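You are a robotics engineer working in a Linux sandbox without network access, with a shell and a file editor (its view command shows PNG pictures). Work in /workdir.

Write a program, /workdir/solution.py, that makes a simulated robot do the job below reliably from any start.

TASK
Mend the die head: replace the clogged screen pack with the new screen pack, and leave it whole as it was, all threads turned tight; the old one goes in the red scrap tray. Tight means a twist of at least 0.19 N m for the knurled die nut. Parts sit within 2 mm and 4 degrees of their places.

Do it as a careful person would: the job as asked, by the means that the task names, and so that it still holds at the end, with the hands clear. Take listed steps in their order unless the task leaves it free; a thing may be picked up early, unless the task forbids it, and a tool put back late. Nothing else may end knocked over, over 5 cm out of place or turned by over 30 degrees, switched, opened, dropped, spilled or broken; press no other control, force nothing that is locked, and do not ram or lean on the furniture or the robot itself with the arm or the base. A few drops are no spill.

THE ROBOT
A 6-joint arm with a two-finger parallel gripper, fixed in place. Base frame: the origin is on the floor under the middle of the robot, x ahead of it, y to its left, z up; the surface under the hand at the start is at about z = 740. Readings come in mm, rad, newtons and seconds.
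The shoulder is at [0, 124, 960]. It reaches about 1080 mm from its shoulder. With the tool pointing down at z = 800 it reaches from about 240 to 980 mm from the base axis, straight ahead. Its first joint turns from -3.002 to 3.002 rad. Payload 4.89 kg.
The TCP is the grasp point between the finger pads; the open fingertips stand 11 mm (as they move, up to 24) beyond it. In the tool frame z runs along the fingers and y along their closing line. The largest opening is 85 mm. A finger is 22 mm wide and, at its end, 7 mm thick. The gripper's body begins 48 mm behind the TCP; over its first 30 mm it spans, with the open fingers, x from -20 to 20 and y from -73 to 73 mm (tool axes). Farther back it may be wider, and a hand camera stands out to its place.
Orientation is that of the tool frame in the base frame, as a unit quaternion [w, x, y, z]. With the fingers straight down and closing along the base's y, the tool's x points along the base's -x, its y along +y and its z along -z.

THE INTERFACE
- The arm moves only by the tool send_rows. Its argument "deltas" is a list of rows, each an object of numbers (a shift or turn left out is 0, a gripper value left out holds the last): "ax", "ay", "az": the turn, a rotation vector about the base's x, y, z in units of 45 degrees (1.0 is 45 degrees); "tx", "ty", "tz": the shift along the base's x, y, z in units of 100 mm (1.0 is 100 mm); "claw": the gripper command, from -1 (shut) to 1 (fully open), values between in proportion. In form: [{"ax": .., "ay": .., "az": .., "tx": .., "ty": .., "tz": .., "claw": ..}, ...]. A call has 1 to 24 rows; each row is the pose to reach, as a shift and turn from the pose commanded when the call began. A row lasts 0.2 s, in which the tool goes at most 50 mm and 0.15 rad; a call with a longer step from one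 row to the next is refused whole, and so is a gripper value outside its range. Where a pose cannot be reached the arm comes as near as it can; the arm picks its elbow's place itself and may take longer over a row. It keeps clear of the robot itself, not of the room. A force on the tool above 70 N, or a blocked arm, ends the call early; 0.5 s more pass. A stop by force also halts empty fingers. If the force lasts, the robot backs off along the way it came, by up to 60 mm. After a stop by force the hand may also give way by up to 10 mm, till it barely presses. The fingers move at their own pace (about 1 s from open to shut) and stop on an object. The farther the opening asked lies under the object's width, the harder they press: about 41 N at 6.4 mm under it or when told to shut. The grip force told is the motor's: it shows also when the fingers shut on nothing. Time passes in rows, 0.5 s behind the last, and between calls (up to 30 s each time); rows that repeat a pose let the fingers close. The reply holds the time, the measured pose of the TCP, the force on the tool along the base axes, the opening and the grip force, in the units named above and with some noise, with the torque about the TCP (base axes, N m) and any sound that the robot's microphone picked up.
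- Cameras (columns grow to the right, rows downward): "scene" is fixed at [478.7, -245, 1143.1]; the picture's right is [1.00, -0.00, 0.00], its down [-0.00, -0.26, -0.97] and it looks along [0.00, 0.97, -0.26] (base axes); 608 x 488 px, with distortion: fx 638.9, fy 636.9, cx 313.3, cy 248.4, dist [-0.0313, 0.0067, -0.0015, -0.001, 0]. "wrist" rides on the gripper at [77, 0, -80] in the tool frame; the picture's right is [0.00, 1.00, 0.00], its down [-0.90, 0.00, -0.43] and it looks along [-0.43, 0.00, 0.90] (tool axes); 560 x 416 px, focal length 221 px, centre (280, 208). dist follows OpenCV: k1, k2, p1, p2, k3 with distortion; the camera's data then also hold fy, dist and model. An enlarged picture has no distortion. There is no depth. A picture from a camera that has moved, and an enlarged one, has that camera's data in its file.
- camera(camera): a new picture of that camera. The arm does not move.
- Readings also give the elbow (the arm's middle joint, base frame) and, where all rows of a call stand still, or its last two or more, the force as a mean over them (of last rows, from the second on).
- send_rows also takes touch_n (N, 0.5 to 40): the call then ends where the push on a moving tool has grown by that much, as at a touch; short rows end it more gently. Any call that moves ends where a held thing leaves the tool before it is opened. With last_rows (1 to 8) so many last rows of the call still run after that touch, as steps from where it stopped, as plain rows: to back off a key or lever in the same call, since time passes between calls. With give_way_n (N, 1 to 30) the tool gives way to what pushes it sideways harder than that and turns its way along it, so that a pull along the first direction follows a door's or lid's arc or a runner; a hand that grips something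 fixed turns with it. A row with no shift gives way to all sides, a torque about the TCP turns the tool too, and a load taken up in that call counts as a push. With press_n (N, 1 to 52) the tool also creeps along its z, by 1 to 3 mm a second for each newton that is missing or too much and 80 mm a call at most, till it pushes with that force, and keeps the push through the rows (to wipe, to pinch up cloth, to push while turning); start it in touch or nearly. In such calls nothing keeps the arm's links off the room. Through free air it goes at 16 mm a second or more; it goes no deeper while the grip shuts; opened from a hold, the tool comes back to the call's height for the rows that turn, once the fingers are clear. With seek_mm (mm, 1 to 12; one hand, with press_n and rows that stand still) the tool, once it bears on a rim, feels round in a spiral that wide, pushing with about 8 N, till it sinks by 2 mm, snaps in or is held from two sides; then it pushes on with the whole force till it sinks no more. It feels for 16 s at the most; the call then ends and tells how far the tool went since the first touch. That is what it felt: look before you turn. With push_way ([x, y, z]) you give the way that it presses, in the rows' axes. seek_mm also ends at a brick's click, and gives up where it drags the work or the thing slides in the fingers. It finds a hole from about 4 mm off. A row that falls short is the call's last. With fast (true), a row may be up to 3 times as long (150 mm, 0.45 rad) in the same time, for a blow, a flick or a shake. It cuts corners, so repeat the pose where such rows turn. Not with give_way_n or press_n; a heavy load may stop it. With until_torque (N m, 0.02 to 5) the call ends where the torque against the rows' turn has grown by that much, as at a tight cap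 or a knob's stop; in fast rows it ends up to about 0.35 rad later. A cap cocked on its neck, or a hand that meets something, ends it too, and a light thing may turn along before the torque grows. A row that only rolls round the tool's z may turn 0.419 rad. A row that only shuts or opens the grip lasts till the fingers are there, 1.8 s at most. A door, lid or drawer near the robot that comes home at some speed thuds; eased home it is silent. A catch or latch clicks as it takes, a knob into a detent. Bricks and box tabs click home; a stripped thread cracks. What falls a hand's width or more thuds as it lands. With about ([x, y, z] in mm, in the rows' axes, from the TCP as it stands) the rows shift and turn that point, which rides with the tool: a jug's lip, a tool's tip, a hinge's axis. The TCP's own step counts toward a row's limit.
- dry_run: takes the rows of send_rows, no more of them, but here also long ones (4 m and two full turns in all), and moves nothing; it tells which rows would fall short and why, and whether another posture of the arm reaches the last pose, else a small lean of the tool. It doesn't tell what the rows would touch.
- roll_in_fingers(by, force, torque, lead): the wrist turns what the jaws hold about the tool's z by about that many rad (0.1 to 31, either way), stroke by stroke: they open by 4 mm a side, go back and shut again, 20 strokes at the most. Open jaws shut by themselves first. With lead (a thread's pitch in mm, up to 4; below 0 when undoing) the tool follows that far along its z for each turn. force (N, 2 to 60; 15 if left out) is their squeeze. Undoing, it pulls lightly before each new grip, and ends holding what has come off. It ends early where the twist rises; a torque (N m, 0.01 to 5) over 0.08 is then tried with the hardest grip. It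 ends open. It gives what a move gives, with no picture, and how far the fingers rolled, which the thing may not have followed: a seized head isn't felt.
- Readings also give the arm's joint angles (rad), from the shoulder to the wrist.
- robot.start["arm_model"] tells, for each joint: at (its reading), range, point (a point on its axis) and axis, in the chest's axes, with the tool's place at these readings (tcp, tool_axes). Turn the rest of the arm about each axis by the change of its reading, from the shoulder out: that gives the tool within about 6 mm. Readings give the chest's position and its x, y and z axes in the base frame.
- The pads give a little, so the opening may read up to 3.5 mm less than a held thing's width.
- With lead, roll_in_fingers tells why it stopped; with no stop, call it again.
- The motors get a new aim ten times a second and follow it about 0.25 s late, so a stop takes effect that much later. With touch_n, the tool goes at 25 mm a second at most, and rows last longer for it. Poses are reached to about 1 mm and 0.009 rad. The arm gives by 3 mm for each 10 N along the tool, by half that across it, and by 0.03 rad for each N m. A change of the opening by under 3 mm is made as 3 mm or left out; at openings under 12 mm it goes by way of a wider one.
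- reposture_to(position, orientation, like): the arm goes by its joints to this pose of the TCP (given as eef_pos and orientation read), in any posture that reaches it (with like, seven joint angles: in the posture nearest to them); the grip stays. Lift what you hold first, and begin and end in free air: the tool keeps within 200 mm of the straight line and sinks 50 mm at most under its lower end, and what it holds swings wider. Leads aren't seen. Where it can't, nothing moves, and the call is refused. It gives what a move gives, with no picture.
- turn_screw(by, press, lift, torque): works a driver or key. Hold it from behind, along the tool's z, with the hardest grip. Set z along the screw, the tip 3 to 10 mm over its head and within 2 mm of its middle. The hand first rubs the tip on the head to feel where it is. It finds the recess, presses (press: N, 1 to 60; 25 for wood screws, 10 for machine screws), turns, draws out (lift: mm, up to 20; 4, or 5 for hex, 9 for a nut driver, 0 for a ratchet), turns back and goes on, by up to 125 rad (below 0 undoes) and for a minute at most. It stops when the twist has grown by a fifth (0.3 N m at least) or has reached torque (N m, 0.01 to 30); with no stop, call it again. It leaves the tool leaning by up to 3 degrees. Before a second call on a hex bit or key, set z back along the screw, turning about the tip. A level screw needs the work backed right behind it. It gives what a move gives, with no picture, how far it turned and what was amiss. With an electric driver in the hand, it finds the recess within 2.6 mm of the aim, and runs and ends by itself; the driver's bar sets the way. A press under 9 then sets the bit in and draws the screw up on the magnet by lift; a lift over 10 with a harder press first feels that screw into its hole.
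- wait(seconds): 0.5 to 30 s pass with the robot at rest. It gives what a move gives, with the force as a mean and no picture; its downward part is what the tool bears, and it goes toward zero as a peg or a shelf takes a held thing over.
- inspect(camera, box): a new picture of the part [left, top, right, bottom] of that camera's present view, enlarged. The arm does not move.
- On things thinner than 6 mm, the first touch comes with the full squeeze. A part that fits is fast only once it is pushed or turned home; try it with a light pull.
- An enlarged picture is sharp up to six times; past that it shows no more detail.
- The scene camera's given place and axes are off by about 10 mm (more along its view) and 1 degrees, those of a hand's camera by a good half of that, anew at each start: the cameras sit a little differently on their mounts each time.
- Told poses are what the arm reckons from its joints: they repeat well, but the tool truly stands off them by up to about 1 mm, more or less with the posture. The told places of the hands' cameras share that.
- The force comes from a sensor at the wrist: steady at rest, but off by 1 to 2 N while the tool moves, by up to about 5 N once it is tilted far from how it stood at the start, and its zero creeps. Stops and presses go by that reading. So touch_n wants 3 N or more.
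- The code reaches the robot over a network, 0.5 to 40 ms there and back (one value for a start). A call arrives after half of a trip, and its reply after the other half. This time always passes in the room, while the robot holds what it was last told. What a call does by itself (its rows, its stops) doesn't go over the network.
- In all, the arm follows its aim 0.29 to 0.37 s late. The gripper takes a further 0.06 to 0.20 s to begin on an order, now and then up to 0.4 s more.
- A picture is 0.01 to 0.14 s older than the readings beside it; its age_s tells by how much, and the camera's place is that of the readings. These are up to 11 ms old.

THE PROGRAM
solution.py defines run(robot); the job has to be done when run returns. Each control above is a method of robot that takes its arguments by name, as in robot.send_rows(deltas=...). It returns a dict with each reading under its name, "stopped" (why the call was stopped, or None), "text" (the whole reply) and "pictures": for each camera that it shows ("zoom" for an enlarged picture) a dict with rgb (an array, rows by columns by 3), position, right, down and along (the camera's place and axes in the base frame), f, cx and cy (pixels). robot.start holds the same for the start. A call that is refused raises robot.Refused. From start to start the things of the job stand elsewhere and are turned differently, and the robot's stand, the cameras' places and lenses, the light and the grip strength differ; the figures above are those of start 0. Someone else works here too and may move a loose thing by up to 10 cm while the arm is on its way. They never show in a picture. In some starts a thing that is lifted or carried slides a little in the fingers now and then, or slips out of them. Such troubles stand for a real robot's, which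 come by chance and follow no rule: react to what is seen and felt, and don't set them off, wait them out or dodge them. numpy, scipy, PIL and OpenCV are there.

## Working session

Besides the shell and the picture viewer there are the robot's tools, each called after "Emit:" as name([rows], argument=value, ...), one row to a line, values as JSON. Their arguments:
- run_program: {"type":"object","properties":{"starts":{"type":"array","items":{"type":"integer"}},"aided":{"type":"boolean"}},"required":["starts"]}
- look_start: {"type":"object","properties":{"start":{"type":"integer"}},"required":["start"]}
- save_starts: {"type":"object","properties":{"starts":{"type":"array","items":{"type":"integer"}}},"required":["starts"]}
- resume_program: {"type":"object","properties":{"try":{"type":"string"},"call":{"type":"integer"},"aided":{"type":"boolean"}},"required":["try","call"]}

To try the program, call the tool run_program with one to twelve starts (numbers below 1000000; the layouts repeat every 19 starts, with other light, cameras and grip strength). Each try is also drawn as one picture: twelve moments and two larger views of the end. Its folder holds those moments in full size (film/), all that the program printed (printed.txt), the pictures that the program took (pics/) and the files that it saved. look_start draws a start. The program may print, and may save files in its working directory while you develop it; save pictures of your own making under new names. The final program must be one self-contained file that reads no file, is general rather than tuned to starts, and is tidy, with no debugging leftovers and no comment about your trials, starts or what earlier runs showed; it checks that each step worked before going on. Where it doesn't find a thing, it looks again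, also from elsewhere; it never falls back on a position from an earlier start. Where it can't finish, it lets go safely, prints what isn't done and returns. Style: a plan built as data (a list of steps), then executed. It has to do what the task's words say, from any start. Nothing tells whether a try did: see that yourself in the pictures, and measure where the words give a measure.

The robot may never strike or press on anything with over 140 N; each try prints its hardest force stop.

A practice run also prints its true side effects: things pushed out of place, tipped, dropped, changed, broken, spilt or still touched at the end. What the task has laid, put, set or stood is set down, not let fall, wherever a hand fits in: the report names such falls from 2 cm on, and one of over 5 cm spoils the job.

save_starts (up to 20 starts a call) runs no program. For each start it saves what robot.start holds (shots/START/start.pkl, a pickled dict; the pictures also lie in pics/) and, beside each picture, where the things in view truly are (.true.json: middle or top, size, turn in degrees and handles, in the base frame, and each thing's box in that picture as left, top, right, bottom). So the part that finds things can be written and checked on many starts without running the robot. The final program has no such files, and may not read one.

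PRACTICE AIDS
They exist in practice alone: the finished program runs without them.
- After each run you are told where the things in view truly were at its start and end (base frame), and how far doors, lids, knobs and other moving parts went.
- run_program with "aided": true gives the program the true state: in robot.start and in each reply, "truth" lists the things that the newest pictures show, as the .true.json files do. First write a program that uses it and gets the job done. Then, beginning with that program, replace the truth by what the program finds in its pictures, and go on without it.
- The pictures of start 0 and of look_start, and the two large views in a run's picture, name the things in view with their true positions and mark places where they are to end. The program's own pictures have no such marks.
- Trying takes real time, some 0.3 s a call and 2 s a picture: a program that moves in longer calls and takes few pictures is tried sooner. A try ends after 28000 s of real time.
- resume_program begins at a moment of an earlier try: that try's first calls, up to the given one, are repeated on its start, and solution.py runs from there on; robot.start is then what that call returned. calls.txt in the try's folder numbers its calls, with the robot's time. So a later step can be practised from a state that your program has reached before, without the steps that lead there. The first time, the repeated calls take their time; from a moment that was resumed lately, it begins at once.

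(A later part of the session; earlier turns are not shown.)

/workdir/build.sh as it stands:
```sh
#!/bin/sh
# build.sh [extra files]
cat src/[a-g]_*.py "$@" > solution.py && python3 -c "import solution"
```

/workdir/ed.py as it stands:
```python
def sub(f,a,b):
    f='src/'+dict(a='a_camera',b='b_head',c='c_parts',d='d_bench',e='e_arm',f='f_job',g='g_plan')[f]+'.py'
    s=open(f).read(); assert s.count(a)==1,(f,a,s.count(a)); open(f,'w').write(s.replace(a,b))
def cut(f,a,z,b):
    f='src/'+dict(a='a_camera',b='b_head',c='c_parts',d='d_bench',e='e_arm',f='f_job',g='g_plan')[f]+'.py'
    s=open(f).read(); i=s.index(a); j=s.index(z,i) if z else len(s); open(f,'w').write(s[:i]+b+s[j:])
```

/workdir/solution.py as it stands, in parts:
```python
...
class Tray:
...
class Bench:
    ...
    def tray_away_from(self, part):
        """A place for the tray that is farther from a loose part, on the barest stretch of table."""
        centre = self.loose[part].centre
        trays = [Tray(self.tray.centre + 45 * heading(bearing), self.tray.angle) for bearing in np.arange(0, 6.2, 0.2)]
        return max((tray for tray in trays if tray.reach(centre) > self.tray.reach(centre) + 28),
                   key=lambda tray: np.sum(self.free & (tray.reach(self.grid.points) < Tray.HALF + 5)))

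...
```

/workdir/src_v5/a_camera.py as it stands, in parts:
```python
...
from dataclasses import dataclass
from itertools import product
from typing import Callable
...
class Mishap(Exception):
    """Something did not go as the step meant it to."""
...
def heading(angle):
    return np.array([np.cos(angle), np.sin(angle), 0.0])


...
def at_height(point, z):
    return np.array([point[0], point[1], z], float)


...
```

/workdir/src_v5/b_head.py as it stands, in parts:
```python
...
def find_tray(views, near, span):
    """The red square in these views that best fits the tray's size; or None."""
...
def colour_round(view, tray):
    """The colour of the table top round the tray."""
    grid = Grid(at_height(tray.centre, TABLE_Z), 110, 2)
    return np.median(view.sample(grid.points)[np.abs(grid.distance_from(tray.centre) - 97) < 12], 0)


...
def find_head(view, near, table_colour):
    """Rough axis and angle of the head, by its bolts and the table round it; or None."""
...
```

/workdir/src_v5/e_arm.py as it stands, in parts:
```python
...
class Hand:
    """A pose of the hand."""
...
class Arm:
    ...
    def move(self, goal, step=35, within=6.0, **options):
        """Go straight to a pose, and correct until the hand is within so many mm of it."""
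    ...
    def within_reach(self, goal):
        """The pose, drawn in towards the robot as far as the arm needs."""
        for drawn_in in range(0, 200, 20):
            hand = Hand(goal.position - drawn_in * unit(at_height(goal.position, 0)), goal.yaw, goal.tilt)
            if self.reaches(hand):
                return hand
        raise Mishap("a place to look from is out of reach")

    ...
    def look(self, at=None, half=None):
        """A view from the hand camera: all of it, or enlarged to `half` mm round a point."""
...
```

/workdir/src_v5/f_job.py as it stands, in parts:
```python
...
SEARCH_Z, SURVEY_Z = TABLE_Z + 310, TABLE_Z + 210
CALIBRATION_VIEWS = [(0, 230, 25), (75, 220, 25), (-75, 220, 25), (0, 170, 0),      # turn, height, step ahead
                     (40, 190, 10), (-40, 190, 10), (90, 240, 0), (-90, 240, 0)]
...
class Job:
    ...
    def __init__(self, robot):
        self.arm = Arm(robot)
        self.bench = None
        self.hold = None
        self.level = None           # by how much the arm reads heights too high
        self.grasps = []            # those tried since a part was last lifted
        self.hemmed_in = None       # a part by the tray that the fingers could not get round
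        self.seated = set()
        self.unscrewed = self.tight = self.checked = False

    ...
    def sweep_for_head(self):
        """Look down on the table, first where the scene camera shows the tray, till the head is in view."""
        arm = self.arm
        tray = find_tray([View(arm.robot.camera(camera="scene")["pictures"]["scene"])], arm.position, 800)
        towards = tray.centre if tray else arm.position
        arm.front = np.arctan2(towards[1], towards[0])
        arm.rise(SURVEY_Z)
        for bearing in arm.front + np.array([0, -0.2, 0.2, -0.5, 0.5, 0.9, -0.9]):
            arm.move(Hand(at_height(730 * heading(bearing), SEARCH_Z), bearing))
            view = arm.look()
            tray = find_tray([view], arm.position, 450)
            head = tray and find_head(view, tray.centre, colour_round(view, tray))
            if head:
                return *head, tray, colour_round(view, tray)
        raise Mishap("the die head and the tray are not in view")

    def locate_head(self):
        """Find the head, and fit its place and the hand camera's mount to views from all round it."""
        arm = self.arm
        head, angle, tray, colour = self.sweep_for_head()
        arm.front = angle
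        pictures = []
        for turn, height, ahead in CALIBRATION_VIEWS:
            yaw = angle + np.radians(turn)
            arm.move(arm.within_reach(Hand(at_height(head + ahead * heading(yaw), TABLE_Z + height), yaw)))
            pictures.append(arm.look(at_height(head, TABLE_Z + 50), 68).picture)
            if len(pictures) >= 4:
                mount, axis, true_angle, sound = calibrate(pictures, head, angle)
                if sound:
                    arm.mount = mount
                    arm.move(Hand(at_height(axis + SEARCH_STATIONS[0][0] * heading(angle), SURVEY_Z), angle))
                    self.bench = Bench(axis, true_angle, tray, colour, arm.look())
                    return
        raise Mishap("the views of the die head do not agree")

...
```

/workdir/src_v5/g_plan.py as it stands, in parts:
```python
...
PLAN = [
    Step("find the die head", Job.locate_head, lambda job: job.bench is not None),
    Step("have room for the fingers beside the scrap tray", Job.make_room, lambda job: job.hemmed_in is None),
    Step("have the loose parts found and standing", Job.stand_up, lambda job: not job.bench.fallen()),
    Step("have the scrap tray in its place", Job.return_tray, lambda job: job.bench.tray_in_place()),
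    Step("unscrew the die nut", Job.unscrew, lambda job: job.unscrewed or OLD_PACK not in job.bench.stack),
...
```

```bash
cd /workdir; python3 - <<'E'
from ed import *
sub('a','from itertools import product','from itertools import cycle, islice, product')
sub('f','''CALIBRATION_VIEWS = ''','''SWEEP_TURNS = (0, -0.2, 0.2, -0.5, 0.5, 0.9, -0.9)
CALIBRATION_VIEWS = ''')
sub('f','''        self.hold = None
        self.level = None ''','''        self.hold = None
        self.sweep = cycle(SWEEP_TURNS)     # a new sweep goes on from where the last one ended
        self.level = None ''')
cut('f','''        for bearing in arm.front + np.array([0, -0.2''','''    def locate_head''','''        for turn in islice(self.sweep, len(SWEEP_TURNS)):
            arm.move(Hand(at_height(730 * heading(arm.front + turn), SEARCH_Z), arm.front + turn))
            view = arm.look()
            if tray := find_tray([view], arm.position, 450):
                colour = colour_round(view, tray)
                glimpse = find_head(view, tray.centre, colour)
                if head := glimpse and find_head(self.face(glimpse[0]), glimpse[0], colour):
                    return *head, tray, colour
        raise Mishap("the die head and the tray are not in view")

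    def face(self, head):
        """A view from the robot's side of the head, where the nut hides none of the bolts."""
        bearing = np.arctan2(head[1], head[0])
        self.arm.move(self.arm.within_reach(Hand(at_height(head - 65 * heading(bearing), SURVEY_Z), bearing)))
        return self.arm.look()

''')
E
sed -n 1,36p src/f_job.py; ./build.sh dev.py; cat > stop.py <<'E'
# ---- practice only: just the first steps
del PLAN[3:]
E
./build.sh dev.py stop.py
```

```text
# -------------------------------------------------------------------- the job

SEARCH_Z, SURVEY_Z = TABLE_Z + 310, TABLE_Z + 210
SWEEP_TURNS = (0, -0.2, 0.2, -0.5, 0.5, 0.9, -0.9)
CALIBRATION_VIEWS = [(0, 230, 25), (75, 220, 25), (-75, 220, 25), (0, 170, 0),      # turn, height, step ahead
                     (40, 190, 10), (-40, 190, 10), (90, 240, 0), (-90, 240, 0)]
SEARCH_STATIONS = [(-65, 0, 0), (-65, 150, 0), (10, 90, -90), (10, -90, 90), (-65, -150, 0)]   # ahead, left, turn
CLOSE_STATIONS = [(10, 0, 0), (-35, -75, 0), (-35, 75, 0)]
SURE_SCORE, LEAST_SCORE = 0.43, 0.29
PITCH, NUT_TURNS = 2.0, 4
NUT_TIGHT_TOP = NUT.top_z - PITCH * NUT_TURNS
NUT_FEELER = 28             # opening at which the fingertips pass the die and meet the nut
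FIRM_TWIST, ENOUGH_TWIST = 0.42, 0.3
HEIGHT_SLACK = 1.2
SAFE_GAP = 7.0
CARRY_STEP = 12
HEADROOM = 38               # of the empty hand's TCP over the tallest thing


class Job:
    """The skills that the plan is made of, and how far the work has come."""

    def __init__(self, robot):
        self.arm = Arm(robot)
        self.bench = None
        self.hold = None
        self.sweep = cycle(SWEEP_TURNS)     # a new sweep goes on from where the last one ended
        self.level = None           # by how much the arm reads heights too high
        self.grasps = []            # those tried since a part was last lifted
        self.hemmed_in = None       # a part by the tray that the fingers could not get round
        self.seated = set()
        self.unscrewed = self.tight = self.checked = False

    # ---- getting about
```

Emit:
run_program(starts=[4050,4031,4039,4020,4057,4058,4059,4060,4061,4062,4063,4064], aided=true)

```text
start 4050: the program ran to its end; ended at 53 s after 46 calls; force stops 0; side effects: none; picture: runs/035_start4050/film.png
truly, at the start (base frame, mm): new screen pack middle [553.0, 706.0, 748.0], turned 125.0 degrees; brass die middle [655.0, 632.0, 848.0], turned -45.0 degrees; knurled die nut middle [655.0, 632.0, 811.0], turned -45.0 degrees
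truly, at the end (base frame, mm): new screen pack middle [553.0, 706.0, 748.0], turned 125.0 degrees; brass die middle [655.0, 632.0, 848.0], turned -45.0 degrees; knurled die nut middle [655.0, 632.0, 811.0], turned -45.0 degrees; die scrap top [468.0, 769.0, 744.0], turned -59.0 degrees; red scrap tray middle [468.0, 769.0, 755.0], turned -59.0 degrees; yellow sensor lead middle [276.0, 888.0, 743.0]; white sensor lead middle [350.0, 962.0, 743.0]; die head leaflet middle [794.0, 761.0, 873.0], turned -42.0 degrees; yellow sensor plug middle [187.0, 1008.0, 746.0], turned -139.0 degrees; white sensor plug middle [230.0, 1051.0, 746.0], turned -153.0 degrees; yellow sensor plug middle [156.0, 977.0, 746.0], turned -139.0 degrees; white sensor plug middle [261.0, 1082.0, 746.0], turned 67.0 degrees
done: the die head is whole, with the new screen pack in it

start 4031: the program ran to its end; ended at 54 s after 47 calls; force stops 0; side effects: none; picture: runs/035_start4031/film.png
truly, at the start (base frame, mm): new screen pack middle [553.0, 707.0, 748.0], turned 125.0 degrees; brass die middle [655.0, 632.0, 848.0], turned -45.0 degrees; knurled die nut middle [655.0, 632.0, 811.0], turned -45.0 degrees
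truly, at the end (base frame, mm): new screen pack middle [553.0, 707.0, 748.0], turned 125.0 degrees; brass die middle [655.0, 632.0, 848.0], turned -45.0 degrees; knurled die nut middle [655.0, 632.0, 811.0], turned -45.0 degrees; die scrap top [468.0, 769.0, 744.0], turned -59.0 degrees; red scrap tray middle [468.0, 769.0, 755.0], turned -59.0 degrees; yellow sensor lead middle [275.0, 888.0, 743.0]; white sensor lead middle [349.0, 962.0, 743.0]; die head leaflet middle [793.0, 761.0, 873.0], turned -42.0 degrees; yellow sensor plug middle [187.0, 1008.0, 746.0], turned -139.0 degrees; white sensor plug middle [230.0, 1051.0, 746.0], turned -153.0 degrees; yellow sensor plug middle [156.0, 977.0, 746.0], turned -139.0 degrees; white sensor plug middle [261.0, 1082.0, 746.0], turned 67.0 degrees
done: the die head is whole, with the new screen pack in it

start 4039: the program ran to its end; ended at 66 s after 56 calls; force stops 0; side effects: none; picture: runs/035_start4039/film.png
truly, at the start (base frame, mm): new screen pack middle [747.0, 564.0, 748.0], turned 80.0 degrees; brass die middle [655.0, 632.0, 848.0], turned -45.0 degrees; knurled die nut middle [655.0, 632.0, 811.0], turned -45.0 degrees
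truly, at the end (base frame, mm): new screen pack middle [747.0, 564.0, 748.0], turned 80.0 degrees; brass die middle [655.0, 632.0, 848.0], turned -45.0 degrees; knurled die nut middle [655.0, 632.0, 811.0], turned -45.0 degrees; die scrap top [445.0, 740.0, 744.0], turned -59.0 degrees; die head leaflet middle [786.0, 739.0, 873.0], turned -46.0 degrees; red scrap tray middle [445.0, 740.0, 755.0], turned -59.0 degrees
done: the die head is whole, with the new screen pack in it

start 4020: the program ran to its end; ended at 53 s after 46 calls; force stops 0; side effects: none; picture: runs/035_start4020/film.png
truly, at the start (base frame, mm): new screen pack middle [747.0, 564.0, 748.0], turned 80.0 degrees; brass die middle [655.0, 632.0, 848.0], turned -45.0 degrees; knurled die nut middle [655.0, 632.0, 811.0], turned -45.0 degrees; die scrap top [445.0, 740.0, 744.0], turned -59.0 degrees; red scrap tray middle [445.0, 740.0, 755.0], turned -59.0 degrees
truly, at the end (base frame, mm): new screen pack middle [747.0, 564.0, 748.0], turned 80.0 degrees; brass die middle [655.0, 632.0, 848.0], turned -45.0 degrees; knurled die nut middle [655.0, 632.0, 811.0], turned -45.0 degrees; die scrap top [445.0, 740.0, 744.0], turned -59.0 degrees; die head leaflet middle [786.0, 739.0, 873.0], turned -46.0 degrees; red scrap tray middle [445.0, 740.0, 755.0], turned -59.0 degrees
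done: the die head is whole, with the new screen pack in it

start 4057: the program ran to its end; ended at 54 s after 46 calls; force stops 0; side effects: none; picture: runs/035_start4057/film.png
truly, at the start (base frame, mm): new screen pack middle [673.0, 524.0, 748.0], turned -156.0 degrees; brass die middle [549.0, 667.0, 848.0], turned -45.0 degrees; knurled die nut middle [549.0, 667.0, 811.0], turned -45.0 degrees; die scrap top [386.0, 781.0, 744.0], turned -21.0 degrees
truly, at the end (base frame, mm): new screen pack middle [673.0, 524.0, 748.0], turned -156.0 degrees; brass die middle [549.0, 667.0, 848.0], turned -45.0 degrees; knurled die nut middle [549.0, 667.0, 811.0], turned -45.0 degrees; die scrap top [386.0, 781.0, 744.0], turned -21.0 degrees; die head leaflet middle [701.0, 781.0, 873.0], turned -42.0 degrees; red scrap tray middle [386.0, 781.0, 755.0], turned -21.0 degrees
done: the die head is whole, with the new screen pack in it

start 4058: the program ran to its end; ended at 54 s after 46 calls; force stops 0; side effects: none; picture: runs/035_start4058/film.png
truly, at the start (base frame, mm): new screen pack middle [747.0, 564.0, 748.0], turned 80.0 degrees; brass die middle [655.0, 632.0, 848.0], turned -45.0 degrees; knurled die nut middle [655.0, 632.0, 811.0], turned -45.0 degrees; die scrap top [445.0, 740.0, 744.0], turned -59.0 degrees
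truly, at the end (base frame, mm): new screen pack middle [747.0, 564.0, 748.0], turned 80.0 degrees; brass die middle [655.0, 632.0, 848.0], turned -45.0 degrees; knurled die nut middle [655.0, 632.0, 811.0], turned -45.0 degrees; die scrap top [445.0, 740.0, 744.0], turned -59.0 degrees; die head leaflet middle [786.0, 739.0, 873.0], turned -46.0 degrees; red scrap tray middle [445.0, 740.0, 755.0], turned -59.0 degrees
done: the die head is whole, with the new screen pack in it

start 4059: the program ran to its end; ended at 54 s after 47 calls; force stops 0; side effects: none; picture: runs/035_start4059/film.png
truly, at the start (base frame, mm): new screen pack middle [608.0, 648.0, 748.0], turned 46.0 degrees; brass die middle [690.0, 597.0, 848.0], turned -45.0 degrees; knurled die nut middle [690.0, 597.0, 811.0], turned -45.0 degrees; die scrap top [549.0, 715.0, 744.0], turned -45.0 degrees
truly, at the end (base frame, mm): new screen pack middle [608.0, 648.0, 748.0], turned 46.0 degrees; brass die middle [690.0, 597.0, 848.0], turned -45.0 degrees; knurled die nut middle [690.0, 597.0, 811.0], turned -45.0 degrees; die scrap top [549.0, 715.0, 744.0], turned -45.0 degrees; red scrap tray middle [549.0, 715.0, 755.0], turned -45.0 degrees; die head leaflet middle [831.0, 711.0, 873.0], turned -47.0 degrees; yellow sensor lead middle [311.0, 853.0, 743.0]; white sensor lead middle [385.0, 927.0, 743.0]
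done: the die head is whole, with the new screen pack in it

start 4060: the program ran to its end; ended at 50 s after 46 calls; force stops 0; side effects: none; picture: runs/035_start4060/film.png
truly, at the start (base frame, mm): new screen pack middle [790.0, 423.0, 748.0], turned 82.0 degrees; brass die middle [655.0, 561.0, 848.0], turned -45.0 degrees; knurled die nut middle [655.0, 561.0, 811.0], turned -45.0 degrees; die scrap top [501.0, 613.0, 744.0], turned -24.0 degrees; red scrap tray middle [501.0, 613.0, 755.0], turned -24.0 degrees
truly, at the end (base frame, mm): new screen pack middle [790.0, 423.0, 748.0], turned 82.0 degrees; brass die middle [655.0, 561.0, 848.0], turned -45.0 degrees; knurled die nut middle [655.0, 561.0, 811.0], turned -45.0 degrees; die scrap top [501.0, 613.0, 744.0], turned -24.0 degrees; die head leaflet middle [823.0, 669.0, 873.0], turned -46.0 degrees; red scrap tray middle [501.0, 613.0, 755.0], turned -24.0 degrees
done: the die head is whole, with the new screen pack in it

start 4061: the program ran to its end; ended at 51 s after 46 calls; force stops 0; side effects: none; picture: runs/035_start4061/film.png
truly, at the start (base frame, mm): new screen pack middle [710.0, 469.0, 748.0], turned -1.0 degrees; brass die middle [620.0, 667.0, 848.0], turned -45.0 degrees; knurled die nut middle [620.0, 667.0, 811.0], turned -45.0 degrees; die scrap top [449.0, 755.0, 744.0], turned -39.0 degrees; red scrap tray middle [449.0, 755.0, 755.0], turned -39.0 degrees
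truly, at the end (base frame, mm): new screen pack middle [710.0, 469.0, 748.0], turned -1.0 degrees; brass die middle [620.0, 667.0, 848.0], turned -45.0 degrees; knurled die nut middle [620.0, 667.0, 811.0], turned -45.0 degrees; die scrap top [449.0, 755.0, 744.0], turned -39.0 degrees; die head leaflet middle [719.0, 794.0, 873.0], turned -44.0 degrees; red scrap tray middle [449.0, 755.0, 755.0], turned -39.0 degrees
done: the die head is whole, with the new screen pack in it

start 4062: the program ran to its end; ended at 51 s after 46 calls; force stops 0; side effects: none; picture: runs/035_start4062/film.png
truly, at the start (base frame, mm): new screen pack middle [625.0, 491.0, 748.0], turned 23.0 degrees; brass die middle [584.0, 632.0, 848.0], turned -45.0 degrees; knurled die nut middle [584.0, 632.0, 811.0], turned -45.0 degrees; die scrap top [449.0, 745.0, 744.0], turned -58.0 degrees
truly, at the end (base frame, mm): new screen pack middle [625.0, 491.0, 748.0], turned 23.0 degrees; brass die middle [584.0, 632.0, 848.0], turned -45.0 degrees; knurled die nut middle [584.0, 632.0, 811.0], turned -45.0 degrees; die scrap top [449.0, 745.0, 744.0], turned -58.0 degrees; red scrap tray middle [449.0, 745.0, 755.0], turned -58.0 degrees; die head leaflet middle [660.0, 810.0, 873.0], turned -41.0 degrees
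done: the die head is whole, with the new screen pack in it

start 4063: the program ran to its end; ended at 51 s after 46 calls; force stops 0; side effects: none; picture: runs/035_start4063/film.png
truly, at the start (base frame, mm): new screen pack middle [664.0, 384.0, 748.0], turned 146.0 degrees; brass die middle [655.0, 561.0, 848.0], turned -45.0 degrees; knurled die nut middle [655.0, 561.0, 811.0], turned -45.0 degrees; die scrap top [447.0, 645.0, 744.0], turned -30.0 degrees; red scrap tray middle [447.0, 645.0, 755.0], turned -30.0 degrees; yellow sensor lead middle [276.0, 817.0, 743.0]
truly, at the end (base frame, mm): new screen pack middle [664.0, 384.0, 748.0], turned 146.0 degrees; brass die middle [655.0, 561.0, 848.0], turned -45.0 degrees; knurled die nut middle [655.0, 561.0, 811.0], turned -45.0 degrees; die scrap top [447.0, 645.0, 744.0], turned -30.0 degrees; red scrap tray middle [447.0, 645.0, 755.0], turned -30.0 degrees; die head leaflet middle [767.0, 684.0, 873.0], turned -49.0 degrees
done: the die head is whole, with the new screen pack in it

start 4064: the program ran to its end; ended at 56 s after 46 calls; force stops 0; side effects: none; picture: runs/035_start4064/film.png
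truly, at the start (base frame, mm): new screen pack middle [565.0, 470.0, 748.0], turned -117.0 degrees; brass die middle [514.0, 632.0, 848.0], turned -45.0 degrees; knurled die nut middle [514.0, 632.0, 811.0], turned -45.0 degrees; die scrap top [371.0, 688.0, 744.0], turned -14.0 degrees
truly, at the end (base frame, mm): new screen pack middle [565.0, 470.0, 748.0], turned -117.0 degrees; brass die middle [514.0, 632.0, 848.0], turned -45.0 degrees; knurled die nut middle [514.0, 632.0, 811.0], turned -45.0 degrees; die scrap top [371.0, 688.0, 744.0], turned -14.0 degrees; red scrap tray middle [371.0, 688.0, 755.0], turned -14.0 degrees; die head leaflet middle [602.0, 802.0, 873.0], turned -44.0 degrees
done: the die head is whole, with the new screen pack in it
```

Emit:
run_program(starts=[4065,4066,4067,4068,4069,4070,4071,4072,4073,4074,4075,4076], aided=true)

```text
start 4065: the program ran to its end; ended at 53 s after 46 calls; force stops 0; side effects: none; picture: runs/036_start4065/film.png
truly, at the start (base frame, mm): new screen pack middle [641.0, 427.0, 748.0], turned 53.0 degrees; brass die middle [655.0, 561.0, 848.0], turned -45.0 degrees; knurled die nut middle [655.0, 561.0, 811.0], turned -45.0 degrees
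truly, at the end (base frame, mm): new screen pack middle [641.0, 427.0, 748.0], turned 53.0 degrees; brass die middle [655.0, 561.0, 848.0], turned -45.0 degrees; knurled die nut middle [655.0, 561.0, 811.0], turned -45.0 degrees; die scrap top [486.0, 692.0, 744.0], turned -71.0 degrees; red scrap tray middle [486.0, 692.0, 755.0], turned -71.0 degrees; die head leaflet middle [789.0, 673.0, 873.0], turned -41.0 degrees
done: the die head is whole, with the new screen pack in it

start 4066: the program ran to its end; ended at 53 s after 46 calls; force stops 0; side effects: none; picture: runs/036_start4066/film.png
truly, at the start (base frame, mm): new screen pack middle [472.0, 507.0, 748.0], turned 119.0 degrees; brass die middle [584.0, 561.0, 848.0], turned -45.0 degrees; knurled die nut middle [584.0, 561.0, 811.0], turned -45.0 degrees; die scrap top [408.0, 652.0, 744.0], turned -30.0 degrees
truly, at the end (base frame, mm): new screen pack middle [472.0, 507.0, 748.0], turned 119.0 degrees; brass die middle [584.0, 561.0, 848.0], turned -45.0 degrees; knurled die nut middle [584.0, 561.0, 811.0], turned -45.0 degrees; die scrap top [408.0, 652.0, 744.0], turned -30.0 degrees; red scrap tray middle [408.0, 652.0, 755.0], turned -30.0 degrees; die head leaflet middle [702.0, 685.0, 873.0], turned -43.0 degrees; yellow sensor lead middle [205.0, 817.0, 743.0]; white sensor lead middle [279.0, 891.0, 743.0]
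done: the die head is whole, with the new screen pack in it

start 4067: the program ran to its end; ended at 53 s after 46 calls; force stops 0; side effects: none; picture: runs/036_start4067/film.png
truly, at the start (base frame, mm): new screen pack middle [621.0, 477.0, 748.0], turned 150.0 degrees; brass die middle [549.0, 667.0, 848.0], turned -45.0 degrees; knurled die nut middle [549.0, 667.0, 811.0], turned -45.0 degrees
truly, at the end (base frame, mm): new screen pack middle [621.0, 477.0, 748.0], turned 150.0 degrees; brass die middle [549.0, 667.0, 848.0], turned -45.0 degrees; knurled die nut middle [549.0, 667.0, 811.0], turned -45.0 degrees; die scrap top [384.0, 770.0, 744.0], turned -45.0 degrees; die head leaflet middle [691.0, 768.0, 873.0], turned -48.0 degrees; red scrap tray middle [384.0, 770.0, 755.0], turned -45.0 degrees
done: the die head is whole, with the new screen pack in it

start 4068: the program ran to its end; ended at 52 s after 46 calls; force stops 0; side effects: none; picture: runs/036_start4068/film.png
truly, at the start (base frame, mm): new screen pack middle [688.0, 587.0, 748.0], turned -77.0 degrees; brass die middle [620.0, 667.0, 848.0], turned -45.0 degrees; knurled die nut middle [620.0, 667.0, 811.0], turned -45.0 degrees; die scrap top [473.0, 733.0, 744.0], turned -31.0 degrees
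truly, at the end (base frame, mm): new screen pack middle [688.0, 587.0, 748.0], turned -77.0 degrees; brass die middle [620.0, 667.0, 848.0], turned -45.0 degrees; knurled die nut middle [620.0, 667.0, 811.0], turned -45.0 degrees; die scrap top [473.0, 733.0, 744.0], turned -31.0 degrees; die head leaflet middle [769.0, 757.0, 873.0], turned -46.0 degrees; red scrap tray middle [473.0, 733.0, 755.0], turned -31.0 degrees
done: the die head is whole, with the new screen pack in it

start 4069: the program ran to its end; ended at 51 s after 46 calls; force stops 0; side effects: none; picture: runs/036_start4069/film.png
truly, at the start (base frame, mm): new screen pack middle [553.0, 706.0, 748.0], turned 125.0 degrees; brass die middle [655.0, 632.0, 848.0], turned -45.0 degrees; knurled die nut middle [655.0, 632.0, 811.0], turned -45.0 degrees; die scrap top [468.0, 769.0, 744.0], turned -59.0 degrees
truly, at the end (base frame, mm): new screen pack middle [553.0, 706.0, 748.0], turned 125.0 degrees; brass die middle [655.0, 632.0, 848.0], turned -45.0 degrees; knurled die nut middle [655.0, 632.0, 811.0], turned -45.0 degrees; die scrap top [468.0, 769.0, 744.0], turned -59.0 degrees; red scrap tray middle [468.0, 769.0, 755.0], turned -59.0 degrees; yellow sensor lead middle [276.0, 888.0, 743.0]; white sensor lead middle [350.0, 962.0, 743.0]; die head leaflet middle [794.0, 761.0, 873.0], turned -42.0 degrees; yellow sensor plug middle [187.0, 1008.0, 746.0], turned -139.0 degrees; white sensor plug middle [230.0, 1051.0, 746.0], turned -153.0 degrees; yellow sensor plug middle [156.0, 977.0, 746.0], turned -139.0 degrees; white sensor plug middle [261.0, 1082.0, 746.0], turned 67.0 degrees
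done: the die head is whole, with the new screen pack in it

start 4070: the program ran to its end; ended at 51 s after 46 calls; force stops 0; side effects: none; picture: runs/036_start4070/film.png
truly, at the start (base frame, mm): new screen pack middle [728.0, 494.0, 748.0], turned 27.0 degrees; brass die middle [690.0, 596.0, 848.0], turned -45.0 degrees; knurled die nut middle [690.0, 596.0, 811.0], turned -45.0 degrees; die scrap top [549.0, 685.0, 744.0], turned -74.0 degrees
truly, at the end (base frame, mm): new screen pack middle [728.0, 494.0, 748.0], turned 27.0 degrees; brass die middle [690.0, 596.0, 848.0], turned -45.0 degrees; knurled die nut middle [690.0, 596.0, 811.0], turned -45.0 degrees; die scrap top [549.0, 685.0, 744.0], turned -74.0 degrees; red scrap tray middle [549.0, 685.0, 755.0], turned -74.0 degrees; die head leaflet middle [843.0, 708.0, 873.0], turned -47.0 degrees
done: the die head is whole, with the new screen pack in it

start 4071: the program ran to its end; ended at 54 s after 46 calls; force stops 0; side effects: none; picture: runs/036_start4071/film.png
truly, at the start (base frame, mm): new screen pack middle [518.0, 652.0, 748.0], turned 0.0 degrees; brass die middle [620.0, 596.0, 848.0], turned -45.0 degrees; knurled die nut middle [620.0, 596.0, 811.0], turned -45.0 degrees
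truly, at the end (base frame, mm): new screen pack middle [518.0, 652.0, 748.0], turned 0.0 degrees; brass die middle [620.0, 596.0, 848.0], turned -45.0 degrees; knurled die nut middle [620.0, 596.0, 811.0], turned -45.0 degrees; die scrap top [452.0, 742.0, 744.0], turned -43.0 degrees; red scrap tray middle [452.0, 742.0, 755.0], turned -43.0 degrees; yellow sensor lead middle [240.0, 853.0, 743.0]; white sensor lead middle [314.0, 927.0, 743.0]; die head leaflet middle [766.0, 705.0, 873.0], turned -48.0 degrees; yellow sensor plug middle [152.0, 973.0, 746.0], turned -139.0 degrees; yellow sensor plug middle [121.0, 942.0, 746.0], turned -139.0 degrees; white sensor plug middle [195.0, 1016.0, 746.0], turned -153.0 degrees
done: the die head is whole, with the new screen pack in it

start 4072: the program ran to its end; ended at 52 s after 46 calls; force stops 0; side effects: none; picture: runs/036_start4072/film.png
truly, at the start (base frame, mm): new screen pack middle [591.0, 489.0, 748.0], turned 60.0 degrees; brass die middle [620.0, 596.0, 848.0], turned -45.0 degrees; knurled die nut middle [620.0, 596.0, 811.0], turned -45.0 degrees; die scrap top [468.0, 651.0, 744.0], turned -29.0 degrees
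truly, at the end (base frame, mm): new screen pack middle [591.0, 489.0, 748.0], turned 60.0 degrees; brass die middle [620.0, 596.0, 848.0], turned -45.0 degrees; knurled die nut middle [620.0, 596.0, 811.0], turned -45.0 degrees; die scrap top [468.0, 651.0, 744.0], turned -29.0 degrees; red scrap tray middle [468.0, 651.0, 755.0], turned -29.0 degrees; die head leaflet middle [758.0, 703.0, 873.0], turned -42.0 degrees
done: the die head is whole, with the new screen pack in it

start 4073: the program ran to its end; ended at 53 s after 47 calls; force stops 0; side effects: none; picture: runs/036_start4073/film.png
truly, at the start (base frame, mm): new screen pack middle [712.0, 484.0, 748.0], turned 1.0 degrees; brass die middle [690.0, 596.0, 848.0], turned -45.0 degrees; knurled die nut middle [690.0, 596.0, 811.0], turned -45.0 degrees; die scrap top [552.0, 694.0, 744.0], turned -58.0 degrees
truly, at the end (base frame, mm): new screen pack middle [712.0, 484.0, 748.0], turned 1.0 degrees; brass die middle [690.0, 596.0, 848.0], turned -45.0 degrees; knurled die nut middle [690.0, 596.0, 811.0], turned -45.0 degrees; die scrap top [552.0, 694.0, 744.0], turned -58.0 degrees; red scrap tray middle [552.0, 694.0, 755.0], turned -58.0 degrees; die head leaflet middle [821.0, 697.0, 873.0], turned -49.0 degrees
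done: the die head is whole, with the new screen pack in it

start 4074: the program ran to its end; ended at 53 s after 46 calls; force stops 0; side effects: none; picture: runs/036_start4074/film.png
truly, at the start (base frame, mm): new screen pack middle [649.0, 565.0, 748.0], turned -84.0 degrees; brass die middle [549.0, 667.0, 848.0], turned -45.0 degrees; knurled die nut middle [549.0, 667.0, 811.0], turned -45.0 degrees
truly, at the end (base frame, mm): new screen pack middle [649.0, 565.0, 748.0], turned -84.0 degrees; brass die middle [549.0, 667.0, 848.0], turned -45.0 degrees; knurled die nut middle [549.0, 667.0, 811.0], turned -45.0 degrees; die scrap top [392.0, 804.0, 744.0], turned -31.0 degrees; die head leaflet middle [713.0, 772.0, 873.0], turned -43.0 degrees; red scrap tray middle [392.0, 804.0, 755.0], turned -31.0 degrees
done: the die head is whole, with the new screen pack in it

start 4075: the program ran to its end; ended at 52 s after 46 calls; force stops 0; side effects: none; picture: runs/036_start4075/film.png
truly, at the start (base frame, mm): new screen pack middle [626.0, 455.0, 748.0], turned -31.0 degrees; brass die middle [584.0, 561.0, 848.0], turned -45.0 degrees; knurled die nut middle [584.0, 561.0, 811.0], turned -45.0 degrees
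truly, at the end (base frame, mm): new screen pack middle [626.0, 455.0, 748.0], turned -31.0 degrees; brass die middle [584.0, 561.0, 848.0], turned -45.0 degrees; knurled die nut middle [584.0, 561.0, 811.0], turned -45.0 degrees; die scrap top [409.0, 705.0, 744.0], turned -34.0 degrees; die head leaflet middle [742.0, 653.0, 873.0], turned -46.0 degrees; red scrap tray middle [409.0, 705.0, 755.0], turned -34.0 degrees
done: the die head is whole, with the new screen pack in it

start 4076: the program ran to its end; ended at 51 s after 46 calls; force stops 0; side effects: none; picture: runs/036_start4076/film.png
truly, at the start (base frame, mm): new screen pack middle [673.0, 524.0, 748.0], turned -156.0 degrees; brass die middle [549.0, 667.0, 848.0], turned -45.0 degrees; knurled die nut middle [549.0, 667.0, 811.0], turned -45.0 degrees; die scrap top [386.0, 781.0, 744.0], turned -21.0 degrees
truly, at the end (base frame, mm): new screen pack middle [673.0, 524.0, 748.0], turned -156.0 degrees; brass die middle [549.0, 667.0, 848.0], turned -45.0 degrees; knurled die nut middle [549.0, 667.0, 811.0], turned -45.0 degrees; die scrap top [386.0, 781.0, 744.0], turned -21.0 degrees; die head leaflet middle [701.0, 781.0, 873.0], turned -42.0 degrees; red scrap tray middle [386.0, 781.0, 755.0], turned -21.0 degrees
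done: the die head is whole, with the new screen pack in it
```

Emit:
run_program(starts=[4077,4078,4079,4080,4081,4082,4083,4084,4085,4086,4087,4088], aided=true)

```text
start 4077: the program ran to its end; ended at 55 s after 46 calls; force stops 0; side effects: none; picture: runs/037_start4077/film.png
truly, at the start (base frame, mm): new screen pack middle [747.0, 564.0, 748.0], turned 80.0 degrees; brass die middle [655.0, 632.0, 848.0], turned -45.0 degrees; knurled die nut middle [655.0, 632.0, 811.0], turned -45.0 degrees
truly, at the end (base frame, mm): new screen pack middle [747.0, 564.0, 748.0], turned 80.0 degrees; brass die middle [655.0, 632.0, 848.0], turned -45.0 degrees; knurled die nut middle [655.0, 632.0, 811.0], turned -45.0 degrees; die scrap top [445.0, 740.0, 744.0], turned -59.0 degrees; die head leaflet middle [786.0, 739.0, 873.0], turned -46.0 degrees; red scrap tray middle [445.0, 740.0, 755.0], turned -59.0 degrees
done: the die head is whole, with the new screen pack in it

start 4078: the program ran to its end; ended at 52 s after 47 calls; force stops 0; side effects: none; picture: runs/037_start4078/film.png
truly, at the start (base frame, mm): new screen pack middle [609.0, 648.0, 748.0], turned 46.0 degrees; brass die middle [690.0, 596.0, 848.0], turned -45.0 degrees; knurled die nut middle [690.0, 596.0, 811.0], turned -45.0 degrees; die scrap top [550.0, 715.0, 744.0], turned -45.0 degrees
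truly, at the end (base frame, mm): new screen pack middle [609.0, 648.0, 748.0], turned 46.0 degrees; brass die middle [690.0, 596.0, 848.0], turned -45.0 degrees; knurled die nut middle [690.0, 596.0, 811.0], turned -45.0 degrees; die scrap top [550.0, 715.0, 744.0], turned -45.0 degrees; red scrap tray middle [550.0, 715.0, 755.0], turned -45.0 degrees; die head leaflet middle [832.0, 711.0, 873.0], turned -47.0 degrees; yellow sensor lead middle [311.0, 853.0, 743.0]; white sensor lead middle [385.0, 927.0, 743.0]
done: the die head is whole, with the new screen pack in it

start 4079: the program ran to its end; ended at 51 s after 46 calls; force stops 0; side effects: none; picture: runs/037_start4079/film.png
truly, at the start (base frame, mm): new screen pack middle [790.0, 423.0, 748.0], turned 82.0 degrees; brass die middle [655.0, 561.0, 848.0], turned -45.0 degrees; knurled die nut middle [655.0, 561.0, 811.0], turned -45.0 degrees; die scrap top [501.0, 613.0, 744.0], turned -24.0 degrees
truly, at the end (base frame, mm): new screen pack middle [790.0, 423.0, 748.0], turned 82.0 degrees; brass die middle [655.0, 561.0, 848.0], turned -45.0 degrees; knurled die nut middle [655.0, 561.0, 811.0], turned -45.0 degrees; die scrap top [501.0, 613.0, 744.0], turned -24.0 degrees; die head leaflet middle [823.0, 669.0, 873.0], turned -46.0 degrees; red scrap tray middle [501.0, 613.0, 755.0], turned -24.0 degrees
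done: the die head is whole, with the new screen pack in it

start 4080: the program ran to its end; ended at 51 s after 47 calls; force stops 0; side effects: none; picture: runs/037_start4080/film.png
truly, at the start (base frame, mm): new screen pack middle [710.0, 469.0, 748.0], turned -1.0 degrees; brass die middle [620.0, 667.0, 848.0], turned -45.0 degrees; knurled die nut middle [620.0, 667.0, 811.0], turned -45.0 degrees; die scrap top [449.0, 755.0, 744.0], turned -39.0 degrees
truly, at the end (base frame, mm): new screen pack middle [710.0, 469.0, 748.0], turned -1.0 degrees; knurled die nut middle [620.0, 667.0, 811.0], turned -45.0 degrees; die scrap top [449.0, 755.0, 744.0], turned -39.0 degrees; die head leaflet middle [719.0, 794.0, 873.0], turned -44.0 degrees; red scrap tray middle [449.0, 755.0, 755.0], turned -39.0 degrees
done: the die head is whole, with the new screen pack in it

start 4081: the program ran to its end; ended at 54 s after 46 calls; force stops 0; side effects: none; picture: runs/037_start4081/film.png
truly, at the start (base frame, mm): new screen pack middle [625.0, 491.0, 748.0], turned 23.0 degrees; brass die middle [584.0, 632.0, 848.0], turned -45.0 degrees; knurled die nut middle [584.0, 632.0, 811.0], turned -45.0 degrees; die scrap top [449.0, 745.0, 744.0], turned -58.0 degrees
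truly, at the end (base frame, mm): new screen pack middle [625.0, 491.0, 748.0], turned 23.0 degrees; brass die middle [584.0, 632.0, 848.0], turned -45.0 degrees; knurled die nut middle [584.0, 632.0, 811.0], turned -45.0 degrees; die scrap top [449.0, 745.0, 744.0], turned -58.0 degrees; red scrap tray middle [449.0, 745.0, 755.0], turned -58.0 degrees; die head leaflet middle [660.0, 810.0, 873.0], turned -41.0 degrees
done: the die head is whole, with the new screen pack in it

start 4082: the program ran to its end; ended at 51 s after 46 calls; force stops 0; side effects: none; picture: runs/037_start4082/film.png
truly, at the start (base frame, mm): new screen pack middle [664.0, 384.0, 748.0], turned 146.0 degrees; brass die middle [655.0, 561.0, 848.0], turned -45.0 degrees; knurled die nut middle [655.0, 561.0, 811.0], turned -45.0 degrees; die scrap top [447.0, 645.0, 744.0], turned -30.0 degrees
truly, at the end (base frame, mm): new screen pack middle [664.0, 384.0, 748.0], turned 146.0 degrees; brass die middle [655.0, 561.0, 848.0], turned -45.0 degrees; knurled die nut middle [655.0, 561.0, 811.0], turned -45.0 degrees; die scrap top [447.0, 645.0, 744.0], turned -30.0 degrees; red scrap tray middle [447.0, 645.0, 755.0], turned -30.0 degrees; die head leaflet middle [767.0, 684.0, 873.0], turned -49.0 degrees
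done: the die head is whole, with the new screen pack in it

start 4083: the program ran to its end; ended at 52 s after 46 calls; force stops 0; side effects: none; picture: runs/037_start4083/film.png
truly, at the start (base frame, mm): new screen pack middle [565.0, 470.0, 748.0], turned -117.0 degrees; brass die middle [514.0, 632.0, 848.0], turned -45.0 degrees; knurled die nut middle [514.0, 632.0, 811.0], turned -45.0 degrees; die scrap top [371.0, 688.0, 744.0], turned -14.0 degrees; red scrap tray middle [371.0, 688.0, 755.0], turned -14.0 degrees
truly, at the end (base frame, mm): new screen pack middle [565.0, 470.0, 748.0], turned -117.0 degrees; brass die middle [514.0, 632.0, 848.0], turned -45.0 degrees; knurled die nut middle [514.0, 632.0, 811.0], turned -45.0 degrees; die scrap top [371.0, 688.0, 744.0], turned -14.0 degrees; red scrap tray middle [371.0, 688.0, 755.0], turned -14.0 degrees; die head leaflet middle [602.0, 802.0, 873.0], turned -44.0 degrees
done: the die head is whole, with the new screen pack in it

start 4084: the program ran to its end; ended at 52 s after 46 calls; force stops 0; side effects: none; picture: runs/037_start4084/film.png
truly, at the start (base frame, mm): new screen pack middle [641.0, 427.0, 748.0], turned 53.0 degrees; brass die middle [655.0, 561.0, 848.0], turned -45.0 degrees; knurled die nut middle [655.0, 561.0, 811.0], turned -45.0 degrees; die scrap top [487.0, 692.0, 744.0], turned -71.0 degrees
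truly, at the end (base frame, mm): new screen pack middle [641.0, 427.0, 748.0], turned 53.0 degrees; brass die middle [655.0, 561.0, 848.0], turned -45.0 degrees; knurled die nut middle [655.0, 561.0, 811.0], turned -45.0 degrees; die scrap top [487.0, 692.0, 744.0], turned -71.0 degrees; red scrap tray middle [487.0, 692.0, 755.0], turned -71.0 degrees; die head leaflet middle [789.0, 673.0, 873.0], turned -41.0 degrees
done: the die head is whole, with the new screen pack in it

start 4085: the program ran to its end; ended at 54 s after 46 calls; force stops 0; side effects: none; picture: runs/037_start4085/film.png
truly, at the start (base frame, mm): new screen pack middle [472.0, 508.0, 748.0], turned 119.0 degrees; brass die middle [584.0, 561.0, 848.0], turned -45.0 degrees; knurled die nut middle [584.0, 561.0, 811.0], turned -45.0 degrees
truly, at the end (base frame, mm): new screen pack middle [472.0, 508.0, 748.0], turned 119.0 degrees; brass die middle [584.0, 561.0, 848.0], turned -45.0 degrees; knurled die nut middle [584.0, 561.0, 811.0], turned -45.0 degrees; die scrap top [408.0, 652.0, 744.0], turned -30.0 degrees; red scrap tray middle [408.0, 652.0, 755.0], turned -30.0 degrees; die head leaflet middle [702.0, 686.0, 873.0], turned -43.0 degrees; yellow sensor lead middle [205.0, 817.0, 743.0]; white sensor lead middle [279.0, 892.0, 743.0]
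done: the die head is whole, with the new screen pack in it

start 4086: the program ran to its end; ended at 51 s after 46 calls; force stops 0; side effects: none; picture: runs/037_start4086/film.png
truly, at the start (base frame, mm): new screen pack middle [621.0, 477.0, 748.0], turned 150.0 degrees; brass die middle [549.0, 667.0, 848.0], turned -45.0 degrees; knurled die nut middle [549.0, 667.0, 811.0], turned -45.0 degrees; die scrap top [384.0, 770.0, 744.0], turned -45.0 degrees
truly, at the end (base frame, mm): new screen pack middle [621.0, 477.0, 748.0], turned 150.0 degrees; brass die middle [549.0, 667.0, 848.0], turned -45.0 degrees; knurled die nut middle [549.0, 667.0, 811.0], turned -45.0 degrees; die scrap top [384.0, 770.0, 744.0], turned -45.0 degrees; die head leaflet middle [691.0, 769.0, 873.0], turned -48.0 degrees; red scrap tray middle [384.0, 770.0, 755.0], turned -45.0 degrees
done: the die head is whole, with the new screen pack in it

start 4087: the program ran to its end; ended at 52 s after 46 calls; force stops 0; side effects: none; picture: runs/037_start4087/film.png
truly, at the start (base frame, mm): new screen pack middle [688.0, 587.0, 748.0], turned -77.0 degrees; brass die middle [620.0, 667.0, 848.0], turned -45.0 degrees; knurled die nut middle [620.0, 667.0, 811.0], turned -45.0 degrees; die scrap top [473.0, 733.0, 744.0], turned -31.0 degrees
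truly, at the end (base frame, mm): new screen pack middle [688.0, 587.0, 748.0], turned -77.0 degrees; brass die middle [620.0, 667.0, 848.0], turned -45.0 degrees; knurled die nut middle [620.0, 667.0, 811.0], turned -45.0 degrees; die scrap top [473.0, 733.0, 744.0], turned -31.0 degrees; die head leaflet middle [769.0, 757.0, 873.0], turned -46.0 degrees; red scrap tray middle [473.0, 733.0, 755.0], turned -31.0 degrees
done: the die head is whole, with the new screen pack in it

start 4088: the program ran to its end; ended at 56 s after 46 calls; force stops 0; side effects: none; picture: runs/037_start4088/film.png
truly, at the start (base frame, mm): new screen pack middle [553.0, 707.0, 748.0], turned 125.0 degrees; brass die middle [655.0, 632.0, 848.0], turned -45.0 degrees; knurled die nut middle [655.0, 632.0, 811.0], turned -45.0 degrees; die scrap top [468.0, 769.0, 744.0], turned -59.0 degrees
truly, at the end (base frame, mm): new screen pack middle [553.0, 707.0, 748.0], turned 125.0 degrees; brass die middle [655.0, 632.0, 848.0], turned -45.0 degrees; knurled die nut middle [655.0, 632.0, 811.0], turned -45.0 degrees; die scrap top [468.0, 769.0, 744.0], turned -59.0 degrees; red scrap tray middle [468.0, 769.0, 755.0], turned -59.0 degrees; yellow sensor lead middle [275.0, 888.0, 743.0]; white sensor lead middle [349.0, 962.0, 743.0]; die head leaflet middle [793.0, 761.0, 873.0], turned -42.0 degrees; yellow sensor plug middle [187.0, 1008.0, 746.0], turned -139.0 degrees; yellow sensor plug middle [156.0, 977.0, 746.0], turned -139.0 degrees; white sensor plug middle [230.0, 1051.0, 746.0], turned -153.0 degrees; white sensor plug middle [261.0, 1082.0, 746.0], turned 67.0 degrees
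done: the die head is whole, with the new screen pack in it
```

```bash
cd /workdir; python3 - <<'E'
from ed import *
sub('f','''        self.sweep = cycle(SWEEP_TURNS)     # a new sweep goes on from where the last one ended
        self.level = None           # by how much the arm reads heights too high
        self.grasps = []            # those tried since a part was last lifted
        self.hemmed_in = None       # a part by the tray that the fingers could not get round
''','''        self.sweep = cycle(SWEEP_TURNS)     # a new sweep goes on from where the last one ended
        self.level = None                   # by how much the arm reads heights too high
        self.grasps = []                    # those tried since a part was last lifted
        self.hemmed_in = None               # a part by the tray that the fingers could not get round
''')
sub('d','''        trays = [Tray(self.tray.centre + 45 * heading(bearing), self.tray.angle) for bearing in np.arange(0, 6.2, 0.2)]
''','''        bearings = np.radians(np.arange(0, 360, 12))
        trays = [Tray(self.tray.centre + 45 * heading(bearing), self.tray.angle) for bearing in bearings]
''')
E
./build.sh; rm -rf src_v6; cp -r src src_v6; md5sum solution.py; awk 'length>120' solution.py; python3 -m pyflakes solution.py 2>&1 | head; grep -n -i "truth\|sabot\|debug\|open(\|pickle\|trial\b\|start [0-9]" solution.py; python3 - <<'E'
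import ast,re
s=open('/workdir/solution.py').read(); t=ast.parse(s)
names=[n.name for n in ast.walk(t) if isinstance(n,(ast.FunctionDef,ast.ClassDef))]+[x.id for n in t.body if isinstance(n,ast.Assign) for tg in n.targets for x in ast.walk(tg) if isinstance(x,ast.Name)]
print('unused:',[n for n in names if len(re.findall(r'\b'+n+r'\b',s))<2])
E
wc -l solution.py
```

```text
3bfc114a947378da4befdadb26c629a1  solution.py
python3.13: No module named pyflakes
unused: []
1435 solution.py
```

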